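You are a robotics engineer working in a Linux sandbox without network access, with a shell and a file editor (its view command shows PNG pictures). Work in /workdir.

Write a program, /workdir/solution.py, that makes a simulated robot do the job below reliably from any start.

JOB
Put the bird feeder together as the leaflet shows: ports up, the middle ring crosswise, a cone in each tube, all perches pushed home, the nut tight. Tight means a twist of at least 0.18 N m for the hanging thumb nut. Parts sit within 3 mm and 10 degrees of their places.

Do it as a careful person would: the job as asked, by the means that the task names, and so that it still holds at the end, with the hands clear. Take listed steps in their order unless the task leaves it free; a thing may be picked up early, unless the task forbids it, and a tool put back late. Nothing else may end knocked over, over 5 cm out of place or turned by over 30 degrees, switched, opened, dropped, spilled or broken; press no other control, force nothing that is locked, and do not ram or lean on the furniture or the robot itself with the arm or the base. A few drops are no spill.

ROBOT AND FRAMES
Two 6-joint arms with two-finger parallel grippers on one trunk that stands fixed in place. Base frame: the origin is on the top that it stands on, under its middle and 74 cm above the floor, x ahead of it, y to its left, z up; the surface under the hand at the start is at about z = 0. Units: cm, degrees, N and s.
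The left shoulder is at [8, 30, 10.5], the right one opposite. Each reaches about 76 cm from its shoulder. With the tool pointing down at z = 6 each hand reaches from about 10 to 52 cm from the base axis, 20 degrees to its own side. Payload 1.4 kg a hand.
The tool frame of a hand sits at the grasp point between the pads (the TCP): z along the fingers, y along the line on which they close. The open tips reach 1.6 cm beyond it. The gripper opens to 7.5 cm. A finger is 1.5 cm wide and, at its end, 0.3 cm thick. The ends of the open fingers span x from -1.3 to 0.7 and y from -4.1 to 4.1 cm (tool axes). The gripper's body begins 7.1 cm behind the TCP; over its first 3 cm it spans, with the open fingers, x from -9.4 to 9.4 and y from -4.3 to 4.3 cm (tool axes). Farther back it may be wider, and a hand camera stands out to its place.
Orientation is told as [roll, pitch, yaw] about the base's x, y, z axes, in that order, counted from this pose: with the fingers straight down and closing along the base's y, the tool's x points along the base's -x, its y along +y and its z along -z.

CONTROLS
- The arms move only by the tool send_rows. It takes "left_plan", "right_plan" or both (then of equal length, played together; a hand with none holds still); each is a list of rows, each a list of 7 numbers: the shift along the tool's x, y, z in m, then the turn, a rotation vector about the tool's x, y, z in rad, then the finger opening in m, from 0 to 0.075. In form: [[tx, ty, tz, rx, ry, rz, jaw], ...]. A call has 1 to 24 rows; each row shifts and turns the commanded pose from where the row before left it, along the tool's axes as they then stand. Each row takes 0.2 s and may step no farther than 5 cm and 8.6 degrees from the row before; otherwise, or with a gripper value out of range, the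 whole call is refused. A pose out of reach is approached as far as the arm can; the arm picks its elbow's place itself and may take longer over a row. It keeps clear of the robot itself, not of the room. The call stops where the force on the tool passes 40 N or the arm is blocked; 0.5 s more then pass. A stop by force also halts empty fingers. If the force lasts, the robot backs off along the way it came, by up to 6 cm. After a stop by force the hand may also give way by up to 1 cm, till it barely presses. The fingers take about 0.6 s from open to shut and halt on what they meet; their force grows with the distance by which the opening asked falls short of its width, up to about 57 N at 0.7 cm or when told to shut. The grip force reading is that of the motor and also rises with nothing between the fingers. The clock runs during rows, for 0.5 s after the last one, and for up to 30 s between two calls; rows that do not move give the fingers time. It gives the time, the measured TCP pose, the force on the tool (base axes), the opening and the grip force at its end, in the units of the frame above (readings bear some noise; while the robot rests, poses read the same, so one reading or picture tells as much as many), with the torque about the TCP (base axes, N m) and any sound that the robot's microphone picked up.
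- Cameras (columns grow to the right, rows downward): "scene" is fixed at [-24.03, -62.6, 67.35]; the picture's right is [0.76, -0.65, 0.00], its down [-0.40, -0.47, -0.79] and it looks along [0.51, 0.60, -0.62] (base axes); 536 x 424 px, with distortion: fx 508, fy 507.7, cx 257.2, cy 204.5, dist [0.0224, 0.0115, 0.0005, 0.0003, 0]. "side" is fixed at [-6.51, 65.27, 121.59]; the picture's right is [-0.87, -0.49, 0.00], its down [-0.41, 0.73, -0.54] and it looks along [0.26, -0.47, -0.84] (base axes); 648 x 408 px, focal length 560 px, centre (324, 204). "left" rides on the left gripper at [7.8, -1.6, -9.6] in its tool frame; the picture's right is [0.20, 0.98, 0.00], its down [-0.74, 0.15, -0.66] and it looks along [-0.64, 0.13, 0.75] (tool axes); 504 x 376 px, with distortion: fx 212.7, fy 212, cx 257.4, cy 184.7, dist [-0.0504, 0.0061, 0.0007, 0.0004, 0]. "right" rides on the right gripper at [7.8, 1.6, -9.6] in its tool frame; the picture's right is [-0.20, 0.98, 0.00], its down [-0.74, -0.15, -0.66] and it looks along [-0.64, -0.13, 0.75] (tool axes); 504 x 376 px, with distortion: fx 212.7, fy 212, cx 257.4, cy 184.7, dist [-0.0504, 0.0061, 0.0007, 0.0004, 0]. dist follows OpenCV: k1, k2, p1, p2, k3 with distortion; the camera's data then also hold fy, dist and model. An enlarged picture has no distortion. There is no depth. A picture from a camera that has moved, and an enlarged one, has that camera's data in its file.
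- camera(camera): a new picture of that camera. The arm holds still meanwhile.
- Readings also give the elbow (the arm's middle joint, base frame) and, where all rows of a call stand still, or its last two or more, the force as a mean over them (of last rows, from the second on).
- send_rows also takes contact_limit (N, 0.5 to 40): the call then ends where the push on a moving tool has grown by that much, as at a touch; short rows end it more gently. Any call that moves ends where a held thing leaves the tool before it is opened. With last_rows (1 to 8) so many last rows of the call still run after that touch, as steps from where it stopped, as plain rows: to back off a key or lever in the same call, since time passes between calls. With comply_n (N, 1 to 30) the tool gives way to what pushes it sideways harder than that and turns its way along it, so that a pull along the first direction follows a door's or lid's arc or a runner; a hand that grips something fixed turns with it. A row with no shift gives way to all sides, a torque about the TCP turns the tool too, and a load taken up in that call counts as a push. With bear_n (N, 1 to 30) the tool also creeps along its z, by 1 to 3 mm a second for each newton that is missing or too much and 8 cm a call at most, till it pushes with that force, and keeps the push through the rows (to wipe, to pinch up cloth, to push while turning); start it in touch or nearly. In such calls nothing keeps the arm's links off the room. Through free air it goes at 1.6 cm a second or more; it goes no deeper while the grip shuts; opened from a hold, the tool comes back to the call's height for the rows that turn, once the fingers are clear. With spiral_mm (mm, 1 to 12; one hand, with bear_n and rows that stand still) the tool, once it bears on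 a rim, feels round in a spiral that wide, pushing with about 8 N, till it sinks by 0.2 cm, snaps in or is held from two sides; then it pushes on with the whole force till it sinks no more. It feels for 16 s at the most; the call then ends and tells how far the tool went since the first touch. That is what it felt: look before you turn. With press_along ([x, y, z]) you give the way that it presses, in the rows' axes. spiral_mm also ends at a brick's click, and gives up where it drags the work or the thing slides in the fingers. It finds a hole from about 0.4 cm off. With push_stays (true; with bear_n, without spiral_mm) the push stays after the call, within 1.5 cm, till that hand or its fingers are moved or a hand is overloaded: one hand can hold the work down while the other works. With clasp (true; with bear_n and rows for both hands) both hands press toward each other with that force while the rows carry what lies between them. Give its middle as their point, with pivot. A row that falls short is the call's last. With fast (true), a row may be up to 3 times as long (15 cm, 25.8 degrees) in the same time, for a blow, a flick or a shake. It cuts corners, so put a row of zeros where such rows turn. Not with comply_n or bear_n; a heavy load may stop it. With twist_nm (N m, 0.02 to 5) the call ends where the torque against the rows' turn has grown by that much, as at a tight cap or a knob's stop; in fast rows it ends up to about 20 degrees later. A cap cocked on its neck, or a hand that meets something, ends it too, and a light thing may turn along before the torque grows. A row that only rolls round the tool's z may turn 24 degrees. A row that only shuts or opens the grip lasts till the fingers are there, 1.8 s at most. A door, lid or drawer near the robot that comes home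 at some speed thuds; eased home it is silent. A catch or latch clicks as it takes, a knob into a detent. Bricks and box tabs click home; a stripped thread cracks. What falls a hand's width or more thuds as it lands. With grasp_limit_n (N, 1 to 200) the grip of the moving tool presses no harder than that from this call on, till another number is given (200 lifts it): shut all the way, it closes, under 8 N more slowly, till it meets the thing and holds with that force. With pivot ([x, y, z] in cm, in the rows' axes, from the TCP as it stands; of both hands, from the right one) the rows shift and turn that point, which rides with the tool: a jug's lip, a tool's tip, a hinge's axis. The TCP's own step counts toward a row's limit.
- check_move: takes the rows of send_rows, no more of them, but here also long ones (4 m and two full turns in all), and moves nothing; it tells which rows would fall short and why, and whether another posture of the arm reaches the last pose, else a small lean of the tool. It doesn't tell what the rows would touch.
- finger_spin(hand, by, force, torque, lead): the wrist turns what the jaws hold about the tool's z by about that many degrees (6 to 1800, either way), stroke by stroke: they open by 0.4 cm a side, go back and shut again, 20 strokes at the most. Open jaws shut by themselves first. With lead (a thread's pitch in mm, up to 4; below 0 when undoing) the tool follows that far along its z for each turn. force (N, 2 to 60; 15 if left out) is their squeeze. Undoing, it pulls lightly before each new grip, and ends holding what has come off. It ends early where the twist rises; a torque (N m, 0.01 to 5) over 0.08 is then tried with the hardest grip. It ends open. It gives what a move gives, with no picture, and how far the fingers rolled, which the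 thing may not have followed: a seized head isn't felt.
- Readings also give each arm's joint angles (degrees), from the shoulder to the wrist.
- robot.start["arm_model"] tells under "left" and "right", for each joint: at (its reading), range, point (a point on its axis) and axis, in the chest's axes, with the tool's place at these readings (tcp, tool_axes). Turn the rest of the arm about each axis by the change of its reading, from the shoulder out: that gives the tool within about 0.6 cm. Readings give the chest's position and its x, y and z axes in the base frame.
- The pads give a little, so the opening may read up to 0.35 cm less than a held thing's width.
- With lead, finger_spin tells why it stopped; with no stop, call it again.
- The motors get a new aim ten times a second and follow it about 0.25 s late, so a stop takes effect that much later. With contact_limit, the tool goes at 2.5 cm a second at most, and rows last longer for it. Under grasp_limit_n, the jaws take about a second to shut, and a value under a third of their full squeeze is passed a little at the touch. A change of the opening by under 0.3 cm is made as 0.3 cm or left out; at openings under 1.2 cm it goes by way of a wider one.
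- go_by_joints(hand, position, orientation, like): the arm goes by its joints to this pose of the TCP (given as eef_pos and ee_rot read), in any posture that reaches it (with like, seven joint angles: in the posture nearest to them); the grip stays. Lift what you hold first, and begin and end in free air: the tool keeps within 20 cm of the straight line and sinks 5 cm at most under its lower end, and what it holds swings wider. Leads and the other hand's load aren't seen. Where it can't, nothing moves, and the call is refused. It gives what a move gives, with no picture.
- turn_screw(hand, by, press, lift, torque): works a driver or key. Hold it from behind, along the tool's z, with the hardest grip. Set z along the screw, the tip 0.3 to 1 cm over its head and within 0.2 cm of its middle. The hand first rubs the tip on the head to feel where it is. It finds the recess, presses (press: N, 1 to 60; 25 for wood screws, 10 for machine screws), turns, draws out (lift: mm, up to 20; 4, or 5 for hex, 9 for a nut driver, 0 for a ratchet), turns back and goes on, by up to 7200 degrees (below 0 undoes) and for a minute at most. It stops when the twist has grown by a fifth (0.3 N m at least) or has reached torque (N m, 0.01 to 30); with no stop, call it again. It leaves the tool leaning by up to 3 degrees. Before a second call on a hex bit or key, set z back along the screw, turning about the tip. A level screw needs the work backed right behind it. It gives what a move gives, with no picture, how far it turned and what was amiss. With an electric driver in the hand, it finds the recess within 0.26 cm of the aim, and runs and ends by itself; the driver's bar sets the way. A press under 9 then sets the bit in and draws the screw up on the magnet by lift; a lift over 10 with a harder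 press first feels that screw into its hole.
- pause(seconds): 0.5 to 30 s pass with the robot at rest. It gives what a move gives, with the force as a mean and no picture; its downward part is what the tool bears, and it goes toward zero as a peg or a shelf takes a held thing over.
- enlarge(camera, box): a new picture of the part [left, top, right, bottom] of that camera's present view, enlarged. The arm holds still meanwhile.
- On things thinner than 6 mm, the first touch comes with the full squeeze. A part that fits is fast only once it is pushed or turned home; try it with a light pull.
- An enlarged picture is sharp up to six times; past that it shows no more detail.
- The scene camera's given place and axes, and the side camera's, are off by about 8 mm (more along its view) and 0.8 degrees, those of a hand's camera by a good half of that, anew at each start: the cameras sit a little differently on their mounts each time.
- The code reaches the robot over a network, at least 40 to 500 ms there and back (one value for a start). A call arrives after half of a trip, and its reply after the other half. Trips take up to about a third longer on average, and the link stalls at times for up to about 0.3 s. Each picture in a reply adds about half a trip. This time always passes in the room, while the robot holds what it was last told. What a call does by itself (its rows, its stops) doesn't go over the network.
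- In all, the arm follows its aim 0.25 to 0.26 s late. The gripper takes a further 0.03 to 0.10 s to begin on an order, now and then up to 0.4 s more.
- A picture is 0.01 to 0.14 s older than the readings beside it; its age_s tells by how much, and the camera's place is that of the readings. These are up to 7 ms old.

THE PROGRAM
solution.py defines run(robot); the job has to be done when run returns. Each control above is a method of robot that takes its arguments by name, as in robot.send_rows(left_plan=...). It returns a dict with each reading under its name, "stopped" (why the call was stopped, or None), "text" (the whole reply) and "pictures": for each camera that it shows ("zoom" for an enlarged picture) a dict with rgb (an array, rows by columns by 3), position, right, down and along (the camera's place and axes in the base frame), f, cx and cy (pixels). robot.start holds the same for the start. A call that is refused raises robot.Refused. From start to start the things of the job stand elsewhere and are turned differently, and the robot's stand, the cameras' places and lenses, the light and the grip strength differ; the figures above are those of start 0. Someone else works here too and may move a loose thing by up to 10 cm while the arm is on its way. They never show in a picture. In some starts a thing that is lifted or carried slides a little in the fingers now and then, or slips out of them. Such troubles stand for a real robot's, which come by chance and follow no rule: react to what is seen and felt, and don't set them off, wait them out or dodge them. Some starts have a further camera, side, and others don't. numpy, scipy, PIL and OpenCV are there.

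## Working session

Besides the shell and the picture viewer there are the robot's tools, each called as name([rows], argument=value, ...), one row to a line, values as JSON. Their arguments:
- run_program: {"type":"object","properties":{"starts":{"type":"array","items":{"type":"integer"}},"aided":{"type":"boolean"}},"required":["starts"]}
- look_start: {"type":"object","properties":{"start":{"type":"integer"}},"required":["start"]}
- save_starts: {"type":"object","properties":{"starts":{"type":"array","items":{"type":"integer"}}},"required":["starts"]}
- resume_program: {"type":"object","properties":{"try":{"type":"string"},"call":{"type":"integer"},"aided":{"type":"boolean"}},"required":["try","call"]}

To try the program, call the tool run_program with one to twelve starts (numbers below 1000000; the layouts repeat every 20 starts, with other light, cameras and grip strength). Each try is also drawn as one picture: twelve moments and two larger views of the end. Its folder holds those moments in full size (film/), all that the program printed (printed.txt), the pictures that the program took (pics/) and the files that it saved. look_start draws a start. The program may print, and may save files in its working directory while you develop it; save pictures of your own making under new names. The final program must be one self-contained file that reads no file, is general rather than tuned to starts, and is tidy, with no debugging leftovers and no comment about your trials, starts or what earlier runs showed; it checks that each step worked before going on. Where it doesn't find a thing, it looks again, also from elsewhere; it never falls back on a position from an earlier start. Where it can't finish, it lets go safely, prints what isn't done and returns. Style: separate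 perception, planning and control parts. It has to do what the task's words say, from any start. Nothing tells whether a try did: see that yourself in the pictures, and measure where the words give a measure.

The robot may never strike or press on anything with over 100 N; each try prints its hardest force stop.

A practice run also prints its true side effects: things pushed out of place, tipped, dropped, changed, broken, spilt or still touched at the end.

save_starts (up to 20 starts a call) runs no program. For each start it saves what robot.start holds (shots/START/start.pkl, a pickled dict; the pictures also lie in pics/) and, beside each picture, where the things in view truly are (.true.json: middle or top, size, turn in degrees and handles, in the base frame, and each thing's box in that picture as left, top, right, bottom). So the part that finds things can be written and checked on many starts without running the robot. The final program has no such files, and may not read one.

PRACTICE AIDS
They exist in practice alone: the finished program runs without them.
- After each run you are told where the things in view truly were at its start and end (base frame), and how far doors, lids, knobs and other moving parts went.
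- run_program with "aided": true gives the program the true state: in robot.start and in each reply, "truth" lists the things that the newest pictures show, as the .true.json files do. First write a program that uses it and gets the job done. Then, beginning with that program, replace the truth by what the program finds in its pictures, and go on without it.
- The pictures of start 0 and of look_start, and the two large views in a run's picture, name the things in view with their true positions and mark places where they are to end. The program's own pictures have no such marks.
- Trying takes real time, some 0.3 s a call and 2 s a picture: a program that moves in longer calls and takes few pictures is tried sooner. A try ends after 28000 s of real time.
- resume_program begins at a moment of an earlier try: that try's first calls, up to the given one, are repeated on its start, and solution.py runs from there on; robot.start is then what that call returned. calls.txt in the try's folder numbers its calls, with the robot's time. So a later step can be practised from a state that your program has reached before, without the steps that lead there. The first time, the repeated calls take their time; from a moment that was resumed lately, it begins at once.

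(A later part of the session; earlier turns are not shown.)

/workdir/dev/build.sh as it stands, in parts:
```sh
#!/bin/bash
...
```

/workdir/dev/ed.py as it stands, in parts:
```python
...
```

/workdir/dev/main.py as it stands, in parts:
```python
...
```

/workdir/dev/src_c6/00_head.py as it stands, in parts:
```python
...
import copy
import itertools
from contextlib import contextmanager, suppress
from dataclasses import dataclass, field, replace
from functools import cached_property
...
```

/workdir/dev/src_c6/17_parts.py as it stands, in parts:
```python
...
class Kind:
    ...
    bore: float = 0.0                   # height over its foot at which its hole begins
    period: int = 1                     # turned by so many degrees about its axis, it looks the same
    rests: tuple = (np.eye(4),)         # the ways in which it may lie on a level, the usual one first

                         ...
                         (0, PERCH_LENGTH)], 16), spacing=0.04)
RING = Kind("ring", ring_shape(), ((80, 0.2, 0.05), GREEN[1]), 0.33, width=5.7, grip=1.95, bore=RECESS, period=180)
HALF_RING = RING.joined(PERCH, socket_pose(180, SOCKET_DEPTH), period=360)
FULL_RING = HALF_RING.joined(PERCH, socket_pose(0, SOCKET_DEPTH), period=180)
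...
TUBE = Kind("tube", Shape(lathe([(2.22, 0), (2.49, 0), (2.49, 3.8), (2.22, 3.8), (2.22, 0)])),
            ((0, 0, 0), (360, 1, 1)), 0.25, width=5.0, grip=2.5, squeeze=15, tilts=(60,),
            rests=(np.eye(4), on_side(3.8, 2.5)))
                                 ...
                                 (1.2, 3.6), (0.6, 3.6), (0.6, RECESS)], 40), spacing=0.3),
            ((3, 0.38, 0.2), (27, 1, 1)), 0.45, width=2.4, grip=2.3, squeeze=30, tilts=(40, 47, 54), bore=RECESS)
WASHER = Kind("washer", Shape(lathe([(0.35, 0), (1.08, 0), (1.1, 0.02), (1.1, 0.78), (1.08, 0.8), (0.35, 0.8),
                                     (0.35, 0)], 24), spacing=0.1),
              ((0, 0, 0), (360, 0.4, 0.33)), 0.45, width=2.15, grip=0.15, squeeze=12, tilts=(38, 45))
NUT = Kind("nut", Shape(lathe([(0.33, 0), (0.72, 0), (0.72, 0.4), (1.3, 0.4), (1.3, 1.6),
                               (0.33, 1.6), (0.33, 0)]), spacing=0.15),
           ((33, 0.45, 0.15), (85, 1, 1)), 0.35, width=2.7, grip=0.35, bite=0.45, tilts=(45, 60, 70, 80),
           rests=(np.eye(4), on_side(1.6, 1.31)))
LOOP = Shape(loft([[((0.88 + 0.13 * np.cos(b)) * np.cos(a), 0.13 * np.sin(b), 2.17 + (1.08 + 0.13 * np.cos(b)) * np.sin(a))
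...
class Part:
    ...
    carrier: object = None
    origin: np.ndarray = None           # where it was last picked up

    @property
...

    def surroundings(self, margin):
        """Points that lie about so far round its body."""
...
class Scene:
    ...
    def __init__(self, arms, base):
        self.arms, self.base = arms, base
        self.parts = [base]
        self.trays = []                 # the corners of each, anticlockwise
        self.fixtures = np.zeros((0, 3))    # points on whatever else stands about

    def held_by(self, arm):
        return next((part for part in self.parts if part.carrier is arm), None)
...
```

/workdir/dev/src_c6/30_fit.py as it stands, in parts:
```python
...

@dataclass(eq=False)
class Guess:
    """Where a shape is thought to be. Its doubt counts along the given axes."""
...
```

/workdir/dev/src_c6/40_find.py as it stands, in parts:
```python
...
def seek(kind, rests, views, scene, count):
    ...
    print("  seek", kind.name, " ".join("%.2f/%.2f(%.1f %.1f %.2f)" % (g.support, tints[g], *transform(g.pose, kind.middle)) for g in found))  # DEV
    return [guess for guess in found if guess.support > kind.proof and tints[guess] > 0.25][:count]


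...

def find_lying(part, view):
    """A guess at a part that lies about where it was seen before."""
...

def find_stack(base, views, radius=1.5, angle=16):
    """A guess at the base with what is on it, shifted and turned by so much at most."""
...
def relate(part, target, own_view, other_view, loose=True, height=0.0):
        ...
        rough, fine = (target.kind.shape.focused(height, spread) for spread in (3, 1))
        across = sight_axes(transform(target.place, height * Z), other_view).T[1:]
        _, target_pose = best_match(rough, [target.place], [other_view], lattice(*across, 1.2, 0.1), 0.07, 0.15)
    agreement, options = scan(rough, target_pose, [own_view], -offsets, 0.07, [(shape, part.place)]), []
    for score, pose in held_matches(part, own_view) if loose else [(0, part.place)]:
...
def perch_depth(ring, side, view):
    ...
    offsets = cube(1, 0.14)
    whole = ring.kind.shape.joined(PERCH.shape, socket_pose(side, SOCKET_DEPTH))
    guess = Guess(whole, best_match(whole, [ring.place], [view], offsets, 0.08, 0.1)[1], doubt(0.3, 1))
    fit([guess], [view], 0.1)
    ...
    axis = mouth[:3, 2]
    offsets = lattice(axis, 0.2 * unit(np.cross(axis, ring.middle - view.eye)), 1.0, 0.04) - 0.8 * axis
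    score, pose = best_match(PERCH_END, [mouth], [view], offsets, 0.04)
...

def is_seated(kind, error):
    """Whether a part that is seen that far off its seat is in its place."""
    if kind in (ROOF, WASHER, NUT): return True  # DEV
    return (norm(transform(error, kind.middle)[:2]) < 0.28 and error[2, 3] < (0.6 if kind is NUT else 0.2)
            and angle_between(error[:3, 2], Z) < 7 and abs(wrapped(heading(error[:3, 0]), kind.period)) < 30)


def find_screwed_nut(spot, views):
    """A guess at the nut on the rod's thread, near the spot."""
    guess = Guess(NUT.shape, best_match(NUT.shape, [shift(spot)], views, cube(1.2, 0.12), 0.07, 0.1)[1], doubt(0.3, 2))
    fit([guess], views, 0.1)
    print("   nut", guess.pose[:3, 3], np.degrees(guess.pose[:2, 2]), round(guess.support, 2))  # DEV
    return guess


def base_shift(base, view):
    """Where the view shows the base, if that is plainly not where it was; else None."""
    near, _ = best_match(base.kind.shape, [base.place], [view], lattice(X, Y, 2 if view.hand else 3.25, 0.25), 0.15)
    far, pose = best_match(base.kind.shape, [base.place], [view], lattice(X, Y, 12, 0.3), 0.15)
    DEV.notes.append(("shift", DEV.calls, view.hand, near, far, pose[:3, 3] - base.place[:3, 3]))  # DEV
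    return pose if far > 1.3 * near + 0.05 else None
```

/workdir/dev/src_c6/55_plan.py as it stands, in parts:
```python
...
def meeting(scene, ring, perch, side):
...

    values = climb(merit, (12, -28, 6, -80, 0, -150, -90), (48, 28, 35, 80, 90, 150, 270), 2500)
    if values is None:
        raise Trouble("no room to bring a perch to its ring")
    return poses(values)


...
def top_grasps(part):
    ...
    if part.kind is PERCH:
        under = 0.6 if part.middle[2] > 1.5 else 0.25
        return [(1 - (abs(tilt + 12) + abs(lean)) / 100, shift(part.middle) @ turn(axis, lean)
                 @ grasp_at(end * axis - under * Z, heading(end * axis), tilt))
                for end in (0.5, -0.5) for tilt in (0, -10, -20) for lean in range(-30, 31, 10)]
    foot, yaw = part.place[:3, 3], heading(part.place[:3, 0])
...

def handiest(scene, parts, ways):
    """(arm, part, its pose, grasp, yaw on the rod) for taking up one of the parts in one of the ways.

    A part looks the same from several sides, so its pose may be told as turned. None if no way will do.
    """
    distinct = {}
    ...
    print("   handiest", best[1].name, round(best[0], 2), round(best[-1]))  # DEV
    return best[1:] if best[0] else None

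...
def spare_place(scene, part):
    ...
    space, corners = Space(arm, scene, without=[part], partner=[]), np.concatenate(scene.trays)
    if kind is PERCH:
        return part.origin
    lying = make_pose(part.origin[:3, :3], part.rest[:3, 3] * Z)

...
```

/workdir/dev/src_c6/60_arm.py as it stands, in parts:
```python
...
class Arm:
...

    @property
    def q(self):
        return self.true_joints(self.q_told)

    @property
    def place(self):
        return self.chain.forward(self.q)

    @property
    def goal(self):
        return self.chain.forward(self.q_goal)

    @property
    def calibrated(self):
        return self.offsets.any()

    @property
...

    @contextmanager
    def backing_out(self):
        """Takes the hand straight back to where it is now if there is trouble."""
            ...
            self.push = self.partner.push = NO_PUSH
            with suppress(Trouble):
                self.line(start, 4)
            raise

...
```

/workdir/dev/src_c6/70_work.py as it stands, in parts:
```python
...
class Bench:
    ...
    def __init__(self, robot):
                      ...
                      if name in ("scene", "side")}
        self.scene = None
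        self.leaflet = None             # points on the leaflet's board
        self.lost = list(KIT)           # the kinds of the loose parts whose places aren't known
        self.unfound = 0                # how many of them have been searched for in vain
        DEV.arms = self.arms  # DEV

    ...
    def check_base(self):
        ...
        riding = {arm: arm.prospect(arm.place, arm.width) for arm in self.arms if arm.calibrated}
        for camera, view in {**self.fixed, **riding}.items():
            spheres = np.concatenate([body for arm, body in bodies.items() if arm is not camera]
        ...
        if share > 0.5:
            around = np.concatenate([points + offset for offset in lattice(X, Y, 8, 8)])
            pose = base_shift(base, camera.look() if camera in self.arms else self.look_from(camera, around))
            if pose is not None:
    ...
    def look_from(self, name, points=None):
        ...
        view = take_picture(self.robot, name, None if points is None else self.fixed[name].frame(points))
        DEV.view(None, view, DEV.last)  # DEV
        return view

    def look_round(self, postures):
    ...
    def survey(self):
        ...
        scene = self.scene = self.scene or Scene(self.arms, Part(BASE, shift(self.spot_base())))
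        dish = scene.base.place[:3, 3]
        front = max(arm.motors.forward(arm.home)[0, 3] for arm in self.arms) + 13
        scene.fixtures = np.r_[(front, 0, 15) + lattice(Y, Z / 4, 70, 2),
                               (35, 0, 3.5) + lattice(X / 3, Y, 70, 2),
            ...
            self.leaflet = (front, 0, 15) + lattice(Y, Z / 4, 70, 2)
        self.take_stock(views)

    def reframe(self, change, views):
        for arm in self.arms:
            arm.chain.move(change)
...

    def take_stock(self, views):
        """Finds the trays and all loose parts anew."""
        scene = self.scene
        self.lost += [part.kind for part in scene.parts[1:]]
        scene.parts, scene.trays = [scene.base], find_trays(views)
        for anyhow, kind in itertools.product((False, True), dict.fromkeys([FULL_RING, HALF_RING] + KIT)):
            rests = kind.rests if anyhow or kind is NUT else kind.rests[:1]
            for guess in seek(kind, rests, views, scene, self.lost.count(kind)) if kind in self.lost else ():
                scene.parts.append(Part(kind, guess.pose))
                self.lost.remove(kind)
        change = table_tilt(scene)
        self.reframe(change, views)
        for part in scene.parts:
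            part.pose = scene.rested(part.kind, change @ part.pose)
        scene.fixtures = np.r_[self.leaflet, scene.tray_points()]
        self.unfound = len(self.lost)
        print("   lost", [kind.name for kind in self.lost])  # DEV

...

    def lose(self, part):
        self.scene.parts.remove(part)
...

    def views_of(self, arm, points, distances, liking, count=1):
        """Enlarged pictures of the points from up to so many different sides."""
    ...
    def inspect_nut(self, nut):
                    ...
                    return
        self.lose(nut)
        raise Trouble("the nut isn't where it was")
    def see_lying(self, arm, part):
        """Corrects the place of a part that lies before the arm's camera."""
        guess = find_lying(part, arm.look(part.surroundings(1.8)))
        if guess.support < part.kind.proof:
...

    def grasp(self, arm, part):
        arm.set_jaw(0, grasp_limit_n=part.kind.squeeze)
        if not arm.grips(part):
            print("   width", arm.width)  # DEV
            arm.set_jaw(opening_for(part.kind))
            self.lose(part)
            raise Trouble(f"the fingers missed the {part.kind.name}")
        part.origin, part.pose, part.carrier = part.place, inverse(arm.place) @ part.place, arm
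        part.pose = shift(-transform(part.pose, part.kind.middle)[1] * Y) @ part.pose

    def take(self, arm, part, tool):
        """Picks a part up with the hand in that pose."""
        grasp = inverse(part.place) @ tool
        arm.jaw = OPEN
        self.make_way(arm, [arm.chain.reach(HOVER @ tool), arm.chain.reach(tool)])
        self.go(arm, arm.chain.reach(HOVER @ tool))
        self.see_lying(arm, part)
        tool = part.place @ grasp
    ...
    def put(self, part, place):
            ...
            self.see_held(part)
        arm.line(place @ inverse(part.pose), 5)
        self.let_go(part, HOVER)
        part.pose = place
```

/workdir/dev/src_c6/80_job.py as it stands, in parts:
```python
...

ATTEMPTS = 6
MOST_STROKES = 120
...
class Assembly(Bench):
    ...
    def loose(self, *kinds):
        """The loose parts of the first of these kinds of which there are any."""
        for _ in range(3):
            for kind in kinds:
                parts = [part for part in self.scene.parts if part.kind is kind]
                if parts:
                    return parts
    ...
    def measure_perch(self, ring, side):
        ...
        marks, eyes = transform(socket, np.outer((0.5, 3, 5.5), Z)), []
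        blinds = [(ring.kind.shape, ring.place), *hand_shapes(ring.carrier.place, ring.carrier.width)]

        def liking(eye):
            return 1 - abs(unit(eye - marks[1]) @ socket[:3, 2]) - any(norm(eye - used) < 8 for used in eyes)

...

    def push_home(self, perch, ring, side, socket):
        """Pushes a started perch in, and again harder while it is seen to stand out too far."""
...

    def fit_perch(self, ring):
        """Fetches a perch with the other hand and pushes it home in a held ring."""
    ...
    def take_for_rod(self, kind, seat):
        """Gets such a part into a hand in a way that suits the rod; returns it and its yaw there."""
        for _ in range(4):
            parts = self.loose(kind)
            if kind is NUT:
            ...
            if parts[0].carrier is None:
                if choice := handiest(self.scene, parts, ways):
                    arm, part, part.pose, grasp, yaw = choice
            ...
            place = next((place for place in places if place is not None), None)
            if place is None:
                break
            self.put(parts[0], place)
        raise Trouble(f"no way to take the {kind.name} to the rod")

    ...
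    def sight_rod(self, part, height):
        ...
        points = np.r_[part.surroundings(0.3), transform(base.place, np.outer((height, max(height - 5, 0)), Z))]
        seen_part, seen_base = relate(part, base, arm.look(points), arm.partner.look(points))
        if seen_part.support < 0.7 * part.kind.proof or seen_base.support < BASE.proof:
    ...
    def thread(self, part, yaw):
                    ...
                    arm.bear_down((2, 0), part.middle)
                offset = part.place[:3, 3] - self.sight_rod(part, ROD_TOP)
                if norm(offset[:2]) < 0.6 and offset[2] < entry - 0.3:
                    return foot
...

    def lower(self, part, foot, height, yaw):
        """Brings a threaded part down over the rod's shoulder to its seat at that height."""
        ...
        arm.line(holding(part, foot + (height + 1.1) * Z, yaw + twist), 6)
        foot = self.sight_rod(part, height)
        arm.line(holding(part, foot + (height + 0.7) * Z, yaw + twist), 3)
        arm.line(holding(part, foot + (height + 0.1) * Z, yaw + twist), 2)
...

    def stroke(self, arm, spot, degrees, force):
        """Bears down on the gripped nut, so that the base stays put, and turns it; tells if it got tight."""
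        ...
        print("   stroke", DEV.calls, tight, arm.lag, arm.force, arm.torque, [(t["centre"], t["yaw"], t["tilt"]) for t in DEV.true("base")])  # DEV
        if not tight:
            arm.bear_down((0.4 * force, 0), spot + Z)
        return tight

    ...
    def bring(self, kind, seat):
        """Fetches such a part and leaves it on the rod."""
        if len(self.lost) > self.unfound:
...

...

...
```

```bash
cd /workdir/dev; grep -n -E "seek tube|^==|lost" ../runs/025_start53/dev.txt | head -20 | cut -c1-200; cat > /tmp/ed1.py <<'E'
from ed import *
sub('00','import itertools\n','import itertools\nfrom collections import Counter\n')
# parts
sub('17','''RING = Kind("ring"''','''PERCH_STUB = PERCH.shape.only(PERCH.shape.marks[:, 2] > SOCKET_DEPTH + 0.2)
RING = Kind("ring"''')
sub('17','((0, 0, 0), (360, 1, 1)), 0.25, width=5.0','((0, 0, 0), (360, 1, 1)), 0.29, width=5.0')
sub('17','''    origin: np.ndarray = None           # where it was last picked up
''','''    origin: np.ndarray = None           # where it was last picked up,
    taken_by: np.ndarray = None         # and where the hand was then
''')
sub('17','''@dataclass(eq=False)
class Part:''','''def pieces_of(kind):
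    """The parts of the kit that such a thing is made of."""
    return [RING] + RINGS.index(kind) * [PERCH] if kind in RINGS else [kind]


@dataclass(eq=False)
class Part:''')
sub('17','''        self.parts = [base]
''','''        self.parts = [base]
        self.mounted, self.stack = [], BASE     # the kinds on the rod, and what they make with the base
''')
sub('17','''    def held_by(self, arm):''','''    @property
    def lost(self):
        """How many parts of each kind there are whose places aren't known."""
        known = self.mounted + [part.kind for part in self.parts]
        return Counter(KIT) - Counter(piece for kind in known for piece in pieces_of(kind))

    def lose(self, part):
        self.parts = [other for other in self.parts if other is not part]

    def pile(self, kind, seat, rise):
        """Notes a part on the rod, which stands so high over its seat till the next presses it down."""
        self.base.kind = self.stack.joined(kind, shift(rise * Z) @ seat, period=180)
        self.stack = self.stack.joined(kind, seat)
        self.mounted.append(kind)

    def held_by(self, arm):''')
# find
sub('40','''    return [guess for guess in found if guess.support > kind.proof and tints[guess] > 0.25][:count]
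''','''    unusual = {guess: abs(guess.pose[2, 2] - kind.rests[0][2, 2]) > 0.5 for guess in found}
    return [guess for guess in found if guess.support > kind.proof + 0.1 * unusual[guess] and tints[guess] > 0.2][:count]


def has_perch(pose, side, views):
    """Whether the views show a perch in that socket of a ring in that pose."""
    poses = [pose @ turn(Z, yaw) @ socket_pose(side, SOCKET_DEPTH) for yaw in range(-8, 9, 2)]
    score, place = best_match(PERCH_STUB, poses, views, cube(0.2, 0.1), 0.07)
    print("   perch?", round(score, 2), round(tint(PERCH, place, views), 2))  # DEV
    return score > 0.3 and score + tint(PERCH, place, views) > 0.5


def identify(kind, pose, views):
    """The part that was found in that pose: for a ring, with the perches that it has."""
    if kind is not RING:
        return Part(kind, pose)
    sides = [side for side in (180, 0) if has_perch(pose, side, best_views(views, pose[:3, 3] + Z, 5))]
    return Part(RINGS[len(sides)], pose @ turn(Z, 180 * (sides == [0])))
''')
between('40','def find_lying','def find_stack','''def find_lying(part, views):
    """A guess at a part that lies about where it was seen before."""
    _, pose = best_match(part.kind.shape, spins(part, (-10, -5, 5, 10)), views, slab(1.5, 0.12), 0.08, 0.1)
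    guess = Guess(part.kind.shape, pose, RESTING)
    fit([guess], views, 0.1)
    print("   lying", part.kind.name, difference(guess.pose, part.place) / doubt(1, 1), "%.2f/%.2f" % (guess.support, tint(part.kind, guess.pose, views)))  # DEV
    return guess


''')
sub('40','''        across = sight_axes(transform(target.place, height * Z), other_view).T[1:]
        _, target_pose = best_match(rough, [target.place], [other_view], lattice(*across, 1.2, 0.1), 0.07, 0.15)
''','''        across = unit(np.cross(Z, target.middle - other_view.eye))
        _, target_pose = best_match(rough, [target.place], [other_view], lattice(across, Z / 4, 1.2, 0.1), 0.07, 0.4)
''')
sub('40','''lattice(axis, 0.2 * unit(np.cross(axis, ring.middle - view.eye)), 1.0, 0.04)''','''lattice(axis, 0.5 * unit(np.cross(axis, ring.middle - view.eye)), 1.0, 0.04)''')
between('40','def is_seated','def base_shift','''def is_seated(kind, error):
    """Whether a part that is seen that far off its seat is in its place."""
    return (norm(transform(error, kind.middle)[:2]) < 0.28 and error[2, 3] < kind.rise
            and angle_between(error[:3, 2], Z) < (4 if kind is TUBE else 7)
            and abs(wrapped(heading(error[:3, 0]), kind.period)) < 30)


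def find_screwed_nut(spot, base, views):
    """A guess at the nut on the rod's thread near the spot, and how high it stands over its seat."""
    nut = Guess(NUT.shape, best_match(NUT.shape, [shift(spot)], views, cube(1.2, 0.12), 0.07, 0.1)[1], doubt(0.3, 2))
    top = base.kind.shape.only(np.abs(base.kind.shape.marks[:, 2] - NUT_SEAT + 2) < 2.4)
    foot = make_pose(base.place[:3, :3], nut.pose[:3, 3] - (NUT_SEAT + 0.3) * Z)
    stack = Guess(top, best_match(top, [foot], views, cube(0.9, 0.1) * (0.3, 0.3, 1), 0.07)[1], doubt(0.3, 0.5))
    fit([nut, stack], views, 0.1)
    gap = (inverse(stack.pose) @ nut.pose)[2, 3] - NUT_SEAT
    print("   nut", nut.pose[:3, 3], np.degrees(nut.pose[:2, 2]), round(nut.support, 2), round(stack.support, 2), "gap %.2f" % gap)  # DEV
    return nut, gap


''')
sub('40','''def base_shift(base, view):''','''def match_base(base, view, radius, step):
    return best_match(base.kind.shape, [base.place], [view], lattice(X, Y, radius, step), 0.15)


def base_shift(base, view):''')
between('40','    near, _ = best_match(base.kind','    DEV.notes.append(("shift"','''    (near, _), (far, pose) = match_base(base, view, 2, 0.25), match_base(base, view, 12, 0.3)
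''')
sub('17','''    period: int = 1  ''','''    press: float = 1.5                  # N with which it is set on its seat
    rise: float = 0.2                   # how high over its seat it may stand when it is let go
    period: int = 1  ''')
sub('17','width=5.7, grip=1.95, bore=RECESS, period=180)','width=5.7, grip=1.95,\n            bore=RECESS, press=12, period=180)')
sub('17','squeeze=15, tilts=(60,),','squeeze=15, tilts=(60,), rise=0.47,')
sub('17','squeeze=30, tilts=(40, 47, 54), bore=RECESS)','squeeze=30, tilts=(40, 47, 54),\n            bore=RECESS, press=12)')
sub('17','squeeze=12, tilts=(38, 45))','squeeze=12, tilts=(38, 45), rise=0.4)')
sub('17','tilts=(45, 60, 70, 80),\n            rests','tilts=(45, 60, 70, 80),\n            rise=0.4, rests')
# plan
sub('55','under = 0.6 if','under = 0.5 if')
sub('55','for end in (0.5, -0.5) for tilt','for end in (0.2, -0.2) for tilt')
sub('55','''    values = climb(merit, (12, -28, 6, -80, 0, -150, -90), (48, 28, 35, 80, 90, 150, 270), 2500)
    if values is None:
        raise Trouble("no room to bring a perch to its ring")
    return poses(values)
''','''    for draws in (2500, 5000, 10000):
        values = climb(merit, (12, -28, 6, -80, 0, -150, -90), (48, 28, 35, 80, 90, 150, 270), draws)
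        if values is not None:
            return poses(values)
    raise Trouble("no room to bring a perch to its ring")
''')
sub('55','def handiest(scene, parts, ways):','def handiest(scene, parts, ways, least):')
sub('55','so its pose may be told as turned. None if no way will do.','so its pose may be told as turned. None if no way\n    has more than the least ease.')
sub('55','return best[1:] if best[0] else None','return best[1:] if best[0] > least else None')
sub('55','''    if kind is PERCH:
        return part.origin
''','')
# arm
sub('60','''    @contextmanager
    def backing_out''','''    def touch_down(self, goal):
        """Comes down to a pose in small steps, or till something bears the hand."""
        self.line(shift(0.8 * Z) @ goal, 5)
        free = self.force[2]
        for height in (0.5, 0.25, 0.05, -0.1):
            self.line(shift(height * Z) @ goal)
            print("   down", height, round(self.force[2] - free, 1), self.lag)  # DEV
            if self.force[2] > free + 6:
                break

    @contextmanager
    def backing_out''')
# work
sub('70','''        self.scene = None
''','''        self.watching = {}              # those of them that are aligned with the hands' reckoning
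        self.scene = None
''')
between('70','        self.lost = list(KIT)','        DEV.arms','''        self.unfound = Counter()        # the lost parts that have been searched for in vain
''')
sub('70','{**self.fixed, **riding}','{**self.watching, **riding}')
sub('70','''        DEV.view(None, view, DEV.last)  # DEV
        return view
''','''        view.pose = self.fixed[name].pose
        DEV.view(None, view, DEV.last)  # DEV
        return view

    def align_cameras(self):
        """Shifts the fixed cameras so that they show the base where it is reckoned to be."""
        base, self.watching = self.scene.base, {}
        for name, camera in self.fixed.items():
            score, pose = match_base(base, self.look_from(name, self.round_base()), 8, 0.25)
            print("   align", name, round(score, 2), pose[:3, 3] - base.place[:3, 3])  # DEV
            if score > 0.25:
                camera.move(base.place @ inverse(pose))
                self.watching[name] = camera

    def round_base(self):
        """Points of the room within which the base may be moved."""
        return np.concatenate([self.scene.base.points[::40] + offset for offset in lattice(X, Y, 8, 8)])
''')
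sub('70','''            around = np.concatenate([points + offset for offset in lattice(X, Y, 8, 8)])
''','')
sub('70','self.look_from(camera, around))','self.look_from(camera, self.round_base()))')
sub('70','''        dish = scene.base.place[:3, 3]
''','''        dish = scene.base.place[:3, 3]
        self.align_cameras()
''')
sub('70','''        self.take_stock(views)

    def reframe''','''        self.take_stock(views)
        self.align_cameras()

    def reframe''')
between('70','    def take_stock','        change = table_tilt','''    def take_stock(self, views):
        """Finds the trays, makes sure of the known parts, and seeks the others."""
        scene = self.scene
        scene.trays = find_trays(views)
        for part in scene.parts[1:]:
            guess = find_lying(part, best_views(views, part.middle, 5))
            part.pose = guess.pose
            if guess.support < part.kind.proof:
                scene.lose(part)
        for anyhow, kind in itertools.product((False, True), dict.fromkeys(KIT)):
            rests = kind.rests if anyhow or kind is NUT else kind.rests[:1]
            for guess in seek(kind, rests, views, scene, scene.lost[kind]) if scene.lost[kind] else ():
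                scene.parts.append(identify(kind, guess.pose, views))
''')
sub('70','''        self.unfound = len(self.lost)
        print("   lost", [kind.name for kind in self.lost])  # DEV''','''        self.unfound = scene.lost
        print("   lost", [kind.name for kind in scene.lost.elements()])  # DEV''')
between('70','    def lose(self, part):','    def views_of','')
sub('70','self.lose(','self.scene.lose(',9)
sub('70','find_lying(part, arm.look(part.surroundings(1.8)))','find_lying(part, [arm.look(part.surroundings(1.8))])')
between('70','    def grasp(self','    def take(self','''    def grasp(self, arm, part):
        arm.set_jaw(0, grasp_limit_n=part.kind.squeeze)
        if part.kind is PERCH and arm.width > PERCH.width + 0.35:      # its fork is caught too
            print("   width", arm.width)  # DEV
            arm.set_jaw(opening_for(PERCH))
            arm.line(shift(0.2 * Z) @ arm.goal @ shift(0.2 * X))
            arm.set_jaw(0)
        if not arm.grips(part):
            print("   width", arm.width)  # DEV
            if arm.width < 0.3:
                self.scene.lose(part)
            arm.set_jaw(opening_for(part.kind))
            raise Trouble(f"the fingers missed the {part.kind.name}")
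        part.origin, part.taken_by, part.carrier = part.place, arm.place, arm
        part.reset_in_hand()

''')
sub('17','''    def surroundings(self, margin):''','''    def reset_in_hand(self):
        """Takes it to sit as it was grasped, midway between the fingers."""
        pose = inverse(self.taken_by) @ self.origin
        self.pose = shift(-transform(pose, self.kind.middle)[1] * Y) @ pose

    def surroundings(self, margin):''')
sub('70','''        arm.line(place @ inverse(part.pose), 5)
''','''        arm.touch_down(place @ inverse(part.pose))
''')
# job
sub('80','ATTEMPTS = 6','ATTEMPTS = 8')
sub('80','self.lose(','self.scene.lose(',9)
sub('80','''            return 1 - abs(unit(eye - marks[1]) @ socket[:3, 2]) - any(''','''            return 1 - 1.5 * abs(unit(eye - marks[2]) @ socket[:3, 2]) - any(''')
between('80','    def push_home','    def fit_perch','''    def push_in(self, perch, socket, most):
        """Pushes a started perch in with up to that force and lets go of it. Returns where the hand did so."""
        pusher = perch.carrier
        with suppress(Trouble):
            self.press(perch, socket, [(0.35 * most, 0.7), (0.6 * most, 1.1), (0.8 * most, 1.4), (most, 1.5),
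                                       (0.5 * most, 1.5), (3, 1.5)])
        pusher.set_jaw(opening_for(PERCH))
        self.press(perch, socket, [(0, 1.5)])
        tool = pusher.goal
        self.let_go(perch, shift(-3 * tool[:3, 2]))
        return tool

    def push_home(self, perch, ring, side, socket):
        """Pushes a started perch in, and again harder while it is seen to stand out too far."""
        pusher, before = perch.carrier, ring.kind
        tool = self.push_in(perch, socket, 25)
        self.scene.lose(perch)
        ring.kind = RINGS[RINGS.index(before) + 1]
        for most in (31, 35, 35, None):
            depth = self.measure_perch(ring, side)
            if depth is None:
                ring.kind = before
                raise Trouble("a perch isn't in its socket")
            if depth > SOCKET_DEPTH - 0.17:
                return
            if most:
                self.go(pusher, pusher.chain.reach(tool @ shift(-3 * Z)), polite=False)
                pusher.set_jaw(opening_for(PERCH))
                pusher.settle(tool)
                self.grasp(pusher, perch)
                tool = self.push_in(perch, socket, most)
        print(f"Not done: a perch stands {10 * (SOCKET_DEPTH - depth):.0f} mm short of home.")

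''')
sub('40','''    whole = ring.kind.shape.joined(PERCH.shape, socket_pose(side, SOCKET_DEPTH))
''','''    whole = ring.kind.shape
''')
sub('80','''        blinds = [(ring.kind.shape, ring.place), *hand''','''        blinds = [(RING.shape, ring.place), *hand''')
sub('80','''        for _ in range(4):
            parts = self.loose(kind)''','''        for least in (0.35, 0, 0, 0):
            parts = self.loose(kind)''')
sub('80','handiest(self.scene, parts, ways):','handiest(self.scene, parts, ways, least):')
sub('80','''            if place is None:
                break
            self.put(parts[0], place)
''','''            self.put(parts[0], spare_place(self.scene, parts[0]) if place is None else place)
''')
sub('80','relate(part, base, arm.look(points), arm.partner.look(points))','relate(part, base, arm.look(points), arm.partner.look(points), height=height)')
sub('80','''                offset = part.place[:3, 3] - self.sight_rod(part, ROD_TOP)
                if norm(offset[:2]) < 0.6 and offset[2] < entry - 0.3:''','''                rod = self.sight_rod(part, ROD_TOP)
                if norm((part.place[:3, 3] - rod)[:2]) < 0.6 and part.place[2, 3] - foot[2] < entry - 0.3:''')
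sub('80','def lower(self, part, foot, height, yaw):','def lower(self, part, foot, height, yaw, firmness=1.0):')
between('80','        foot = self.sight_rod(part, height)\n        arm.line(holding(part, foot + (height + 0.7)','    def stroke(','''        if part.kind is TUBE:
            foot = self.sight_rod(part, height)
        arm.line(holding(part, foot + (height + 0.7) * Z, yaw + twist), 3)
        arm.line(holding(part, foot + (height + 0.3) * Z, yaw + twist), 2)
        force = firmness * part.kind.press
        arm.exert(-min(force, 3) * Z, part.middle)
        arm.line(holding(part, foot + (height + 0.1) * Z, yaw + twist), 2)
        arm.bear_down((0.6 * force, force, 0.4 * force, 0) if force > 3 else (0,), part.middle)

''')
sub('80','''        if not tight:
            arm.bear_down((0.4 * force, 0), spot + Z)
''','''        arm.bear_down((0.4 * force, 0), spot + Z)
''')
sub('80','if len(self.lost) > self.unfound:','if self.scene.lost - self.unfound:')
sub('80','def reseat(self, kind, seat, place):','def reseat(self, kind, seat, place, firmness):')
sub('80','''        self.lost.remove(kind)
        self.scene.parts.append(part)
        arm.settle(tool)
        self.grasp(arm, part)
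''','''        arm.settle(tool)
        self.grasp(arm, part)
        self.scene.parts.append(part)
''')
sub('80','self.lower(part, self.sight_rod(part, seat[2, 3]), seat[2, 3], yaw)','self.lower(part, self.sight_rod(part, seat[2, 3]), seat[2, 3], yaw, firmness)')
sub('80','kind not in self.lost or','not self.scene.lost[pieces_of(kind)[0]] or')
sub('80','''        for _ in range(3):
            self.see_base(max(''','''        for firmness in (1.4, 1.8, 2.2):
            self.see_base(max(''')
sub('80','''                self.lost.remove(kind)
                base.kind, self.over_rod = base.kind.joined(kind, seat, period=180), False
                return
            self.reseat(kind, seat, place)''','''                self.scene.pile(kind, seat, np.clip(place[2, 3] - height, 0, 0.3 * (kind is TUBE)))
                self.over_rod = False
                return
            self.reseat(kind, seat, place, firmness)''')
sub('80','''            else:
                self.put(part, spare_place(self.scene, part))
''','''            elif part.kind in RINGS:
                self.put(part, spare_place(self.scene, part))
            else:
                part.reset_in_hand()
                self.put(part, part.origin)
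''')
sub('80','''        with suppress(Trouble):
            self.free_hands()
        for arm''','''        for _ in range(3):
            with suppress(Trouble):
                self.free_hands()
        for arm''')
E
PYTHONPATH=. python3 /tmp/ed1.py; cd ..; dev/build.sh dev/main.py; grep -n "self.lost\|self.lose" src/*
```

```text
14:  seek tube 0.53/1.00(22.5 49.9 1.89) 0.44/1.00(42.4 49.5 2.27) 0.42/1.00(32.4 49.7 2.14) 0.20/1.00(27.4 -17.0 2.31) 0.19/1.00(19.1 63.9 1.87)
16:   lost []
17:== call 159 step1 t=210 real 470
24:== call 191 step2 t=276 real 557
42:== call 261 trouble t=408 real 860
58:  seek tube 0.49/1.00(42.5 49.4 2.04) 0.45/1.00(32.4 49.6 1.99) 0.22/1.00(28.3 -4.8 2.52) 0.20/1.00(32.5 4.5 2.25) 0.20/1.00(37.3 4.2 1.84)
59:  seek tube 0.32/1.00(28.6 -3.9 2.90) 0.30/1.00(36.9 4.1 2.45) 0.28/1.00(27.9 4.2 2.80)
61:   lost []
98:== call 527 step3 t=861 real 1618
129:== call 605 step4 t=961 real 1781
155:== call 673 trouble t=1054 real 1929
174:== call 730 trouble t=1123 real 2035
202:== call 803 step5 t=1217 real 2193
230:== call 890 trouble t=1332 real 2407
236:== call 902 trouble t=1356 real 2456
280:== call 1049 trouble t=1576 real 2855
293:== call 1119 trouble t=1695 real 3042
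306:  seek tube 0.44/1.00(42.4 49.5 2.28) 0.44/1.00(22.4 49.8 2.32) 0.25/1.00(20.5 5.0 1.86) 0.19/1.00(21.6 -17.9 2.24)
309:   lost []
314:== call 1293 trouble t=1938 real 3299
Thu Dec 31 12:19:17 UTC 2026
src/70_work.py:18:        self.lost = list(KIT)           # the kinds of the loose parts whose places aren't known
src/70_work.py:149:        self.lost += [part.kind for part in scene.parts[1:]]
src/70_work.py:153:            for guess in seek(kind, rests, views, scene, self.lost.count(kind)) if kind in self.lost else ():
src/70_work.py:155:                self.lost.remove(kind)
src/70_work.py:161:        self.unfound = len(self.lost)
src/70_work.py:162:        print("   lost", [kind.name for kind in self.lost])  # DEV
src/70_work.py:199:        self.lost.append(part.kind)
src/70_work.py:225:        self.lose(nut)
src/70_work.py:232:            self.lose(part)
src/70_work.py:248:            self.lose(part)
src/80_job.py:100:                self.lose(perch)
src/80_job.py:239:        self.lose(part)
src/80_job.py:243:        if len(self.lost) > self.unfound:
src/80_job.py:274:        self.lost.remove(kind)
src/80_job.py:298:        if not self.over_rod or kind not in self.lost or self.see_threaded(kind, seat) is None:
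src/80_job.py:308:                self.lost.remove(kind)
src/80_job.py:347:                    self.lose(part)Traceback (most recent call last):
  File "/tmp/ed1.py", line 110, in <module>
    sub('17','tilts=(45, 60, 70, 80),\n            rests','tilts=(45, 60, 70, 80),\n            rise=0.4, rests')
    ~~~^^^^^^^^^^^^^^^^^^^^^^^^^^^^^^^^^^^^^^^^^^^^^^^^^^^^^^^^^^^^^^^^^^^^^^^^^^^^^^^^^^^^^^^^^^^^^^^^^^^^^^^^^^
  File "/workdir/dev/ed.py", line 3, in sub
    s=open(path).read(); assert a in s,(path,a); open(path,'w').write(s.replace(a,b,n))
                                ^^^^^^
AssertionError: ('/workdir/src/17_parts.py', 'tilts=(45, 60, 70, 80),\n            rests')
```

```bash
cd /workdir/dev; ls src_c6; cp src_c6/*.py ../src/; python3 - <<'E'
s=open('/tmp/ed1.py').read()
s=s.replace(r"""'tilts=(45, 60, 70, 80),\n            rests','tilts=(45, 60, 70, 80),\n            rise=0.4, rests'""",r"""'tilts=(45, 60, 70, 80),\n           rests','tilts=(45, 60, 70, 80),\n           rise=0.4, rests'""")
open('/tmp/ed1.py','w').write(s)
E
PYTHONPATH=. python3 /tmp/ed1.py; cd ..; dev/build.sh dev/main.py; grep -n "self.lost\|self.lose" src/*.py; grep -n -i "tube" runs/025_start53/dev.txt | sed -n 1,12p | cut -c1-220
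```

```text
00_head.py
10_geometry.py
15_shapes.py
17_parts.py
20_camera.py
30_fit.py
40_find.py
50_space.py
55_plan.py
60_arm.py
70_work.py
80_job.py
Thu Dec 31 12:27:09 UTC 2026
14:  seek tube 0.53/1.00(22.5 49.9 1.89) 0.44/1.00(42.4 49.5 2.27) 0.42/1.00(32.4 49.7 2.14) 0.20/1.00(27.4 -17.0 2.31) 0.19/1.00(19.1 63.9 1.87)
58:  seek tube 0.49/1.00(42.5 49.4 2.04) 0.45/1.00(32.4 49.6 1.99) 0.22/1.00(28.3 -4.8 2.52) 0.20/1.00(32.5 4.5 2.25) 0.20/1.00(37.3 4.2 1.84)
59:  seek tube 0.32/1.00(28.6 -3.9 2.90) 0.30/1.00(36.9 4.1 2.45) 0.28/1.00(27.9 4.2 2.80)
132:   lying tube [-0.05  0.11  0.21  0.03 -0.04 -1.8 ] 0.60/0.99
133:   held tube [-0.17  0.08  0.12  0.88 -0.75  0.5 ] 0.67/0.99 4.82
135:   held tube [ 0.   -0.02  0.    0.13  0.29 -0.1 ] 0.66/0.99 4.82
150:   TRUE [(' base', [31.2, 21.9, 12.4], -90.0, 0), (' tube', [31.4, 21.9, 6.6], 152.0, 2), (' cone', [31.3, 21.9, 5.7], -160.0, 0)]
152:   held tube [-0.68  0.03  0.65  0.59  0.24  1.06] 0.64/0.98 4.78
154:!! 673 the tube and the rod aren't to be seen together
168:   TRUE [(' base', [31.3, 22.0, 12.4], -90.0, 0), (' tube', [31.3, 21.9, 6.6], 152.0, 2), (' cone', [31.2, 22.0, 6.2], -159.0, 0)]
171:   held tube [-0.93  0.09  0.9   0.35 -1.88  2.19] 0.61/0.99 4.8
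173:!! 730 the tube and the rod aren't to be seen together
```

```bash
cd /workdir/dev; cat > t45.py <<'E'
from offline import *
for s in sys.argv[1:]:
    L=load_run('025_start'+s); V=L['views']
    full=[v for v in V if v.h!='fixed' and v.focal[0]<260]
    calls=sorted({r['call'] for r in L['fits'] if len(r['views'])==5})
    job=load_check('025_start'+s,min(c for c,(l,_) in L['checks'].items() if l=='step1'))
    print(s,'first',[(t.min(0).round(),t.max(0).round()) for t in job.scene.trays])
    for c in calls[1:3]:
        vs=[v for v in full if c-135<v.call<=c]
        print('  ',c,len(vs),[(t.min(0).round(),t.max(0).round()) for t in find_trays(vs)])
E
python3 t45.py 40 41 44 46 47 48 49 50 51 53 54 55 | sed 's/array//g'; sed -n '/def tighten/,/def free_hands/p' ../src/80_job.py
```

```text
40 first [(([18., 15.]), ([50., 42.])), (([ 18., -47.]), ([ 50., -20.]))]
   388 32 [(([18., 15.]), ([50., 42.])), (([ 18., -46.]), ([ 50., -20.]))]
   643 42 [(([18., 15.]), ([50., 42.])), (([ 18., -47.]), ([ 50., -19.]))]
41 first [(([17., 10.]), ([48., 37.])), (([ 19., -58.]), ([ 53., -28.]))]
   440 38 [(([17., 10.]), ([49., 37.])), (([ 19., -58.]), ([ 53., -28.]))]
   621 41 [(([17., 10.]), ([49., 38.])), (([ 19., -58.]), ([ 53., -28.]))]
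44 first [(([12., 16.]), ([44., 43.])), (([ 14., -47.]), ([ 46., -20.]))]
   840 35 [(([12., 16.]), ([44., 43.])), (([ 14., -47.]), ([ 46., -20.]))]
   1350 38 [(([12., 16.]), ([44., 43.])), (([ 14., -46.]), ([ 46., -20.]))]
46 first [(([12., 14.]), ([44., 41.])), (([ 13., -47.]), ([ 44., -20.]))]
   751 41 [(([12., 14.]), ([44., 42.])), (([ 13., -47.]), ([ 44., -20.]))]
47 first [(([17., 14.]), ([48., 41.])), (([ 16., -47.]), ([ 48., -20.]))]
48 first [(([13., 14.]), ([46., 42.]))]
   332 35 [(([14., 14.]), ([45., 41.]))]
49 first [(([15., 11.]), ([48., 38.])), (([ 18., -55.]), ([ 51., -26.]))]
50 first [(([14., 14.]), ([46., 41.])), (([ 14., -47.]), ([ 46., -20.]))]
   671 41 [(([14., 14.]), ([46., 41.])), (([ 14., -47.]), ([ 46., -20.]))]
51 first [(([18., 10.]), ([50., 38.])), (([ 15., -58.]), ([ 51., -27.]))]
53 first [(([16., 39.]), ([49., 66.])), (([ 16., -26.]), ([50.,  3.]))]
   411 44 [(([16., 39.]), ([49., 66.])), (([ 16., -26.]), ([49.,  3.]))]
   1274 42 [(([16., 39.]), ([49., 66.])), (([ 18., -20.]), ([51.,  9.]))]
54 first [(([14., 14.]), ([46., 41.])), (([ 15., -50.]), ([ 47., -23.]))]
55 first [(([13., 14.]), ([45., 41.])), (([ 14., -47.]), ([ 46., -20.]))]
    def tighten(self):
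        """Screws the nut down, stroke by stroke, till it is tight on the washer."""
        options = [(stroke_range(self.scene, arm, tilt, (NUT_SEAT, NUT_START)), arm, tilt)
                   for arm in self.arms for tilt in (60, 52, 68)]
        yaws, arm, tilt = max(options, key=lambda option: len(option[0]))
        spot, sweep = transform(self.scene.base.place, (NUT_SEAT + NUT_START) / 2 * Z), yaws[0] - yaws[-1]
        print("   strokes", arm.name, tilt, yaws[0], yaws[-1])  # DEV
        self.take_places(arm, [grasp_of(NUT, yaw, tilt, spot) for yaw in np.linspace(yaws[-1], yaws[0], 7)], NUT_SEAT)
        for _ in range(MOST_STROKES):
            views = [arm.look(spot + Z + cube(2.5, 2.5))]
            arm.swing(spot, sweep)
            nut = find_screwed_nut(spot, views + [arm.look(spot + Z + cube(2.5, 2.5))])
            if nut.support < NUT.proof:
                raise Trouble("the nut isn't to be seen on the rod")
            spot = nut.pose[:3, 3]
            down = spot[2] < NUT_SEAT + 0.35
            arm.settle(grasp_of(NUT, yaws[0], tilt, spot), 0.12)
            arm.set_jaw(0, grasp_limit_n=NUT.squeeze)
            tight = self.stroke(arm, spot, -sweep, 12 if down else 7)
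            arm.set_jaw(opening_for(NUT))
            if _ % 5 == 4: DEV.check(self, "stroke%d" % _)  # DEV
            if tight:
                arm.line(arm.goal @ shift(-5 * Z))
                return
        raise Trouble("the nut doesn't get tight")

    def free_hands(self):
```

```bash
cd /workdir/dev; cat moved.py; python3 moved.py 025_start53 perch 3 | head -20 | cut -c1-200; ls ../runs/025_start48 ../runs/025_start48/film; grep -E "seek perch|level" ../runs/025_start48/dev.txt | cut -c1-250
```

```text
"moved.py RUN word: when did things move"
from offline import *
L=load_run(sys.argv[1]); last=None
for m in L['moves']:
    T=[t for t in m['d'].get('truth') or [] if sys.argv[2] in t['name']]
    if T and (last is None or norm(np.subtract(T[0]['centre'],last))>float(sys.argv[3]) if len(sys.argv)>3 else 1):
        last=T[0]['centre']; print(m['call'],m['d']['time_s'],last,T[0]['yaw'],T[0]['tilt'],m['h'],m['d']['left_eef_pos'],m['d']['right_eef_pos'])
1 0.9 [31.0, -4.8, 2.0] -93.0 11 left [15.79, 53.9, 12.48] [39.95, -29.75, 13.1]
969 1488.3 [33.5, -9.4, 2.0] -106.0 11 left [53.78, -2.14, 8.85] [34.66, -10.04, 29.42]
1052 1598.6 [31.4, -2.4, 2.0] -96.0 11 left [49.43, -2.94, 9.9] [43.06, -23.1, 8.87]
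../runs/025_start48:
calls.txt
dev.txt
film
film.png
log.pkl
pics
printed.txt
solution.py

../runs/025_start48/film:
00_0s.png
01_41s.png
02_76s.png
03_155s.png
04_247s.png
05_380s.png
06_528s.png
07_720s.png
08_891s.png
09_1110s.png
10_1298s.png
11_1543s.png
  seek perch 0.89/0.95(22.5 -43.9 1.63) 0.87/0.93(27.4 -44.2 1.73) 0.86/0.93(23.2 -31.4 1.69) 0.86/0.92(18.2 -31.0 1.66) 0.88/0.89(17.4 -43.6 1.59) 0.87/0.90(28.3 -31.7 1.76) 0.49/0.76(50.9 12.1 1.65) 0.37/0.46(23.3 10.8 1.38)
level [-0.02 -0.07] 0.01 [-0.    0.    0.01  0.14  0.06 -0.05 -0.04 -0.07 -0.02  0.08  0.05  0.02 -0.07  0.13  0.03 -0.16 -0.05 -0.11  0.04]
  seek perch 0.89/0.88(17.4 -43.6 1.53) 0.86/0.91(27.4 -44.2 1.65) 0.88/0.83(18.3 -31.1 1.53) 0.85/0.89(22.4 -43.9 1.65) 0.87/0.84(23.3 -31.4 1.66) 0.84/0.87(28.2 -31.7 1.78) 0.52/0.27(33.8 -72.7 1.62) 0.48/0.00(22.4 71.3 1.58)
level [ 0.12 -0.01] -0.06 [-0.   -0.    0.14  0.15  0.04 -0.16  0.02 -0.08 -0.06  0.04 -0.05  0.05  0.06  0.17 -0.01 -0.11 -0.15  0.02 -0.08]
```

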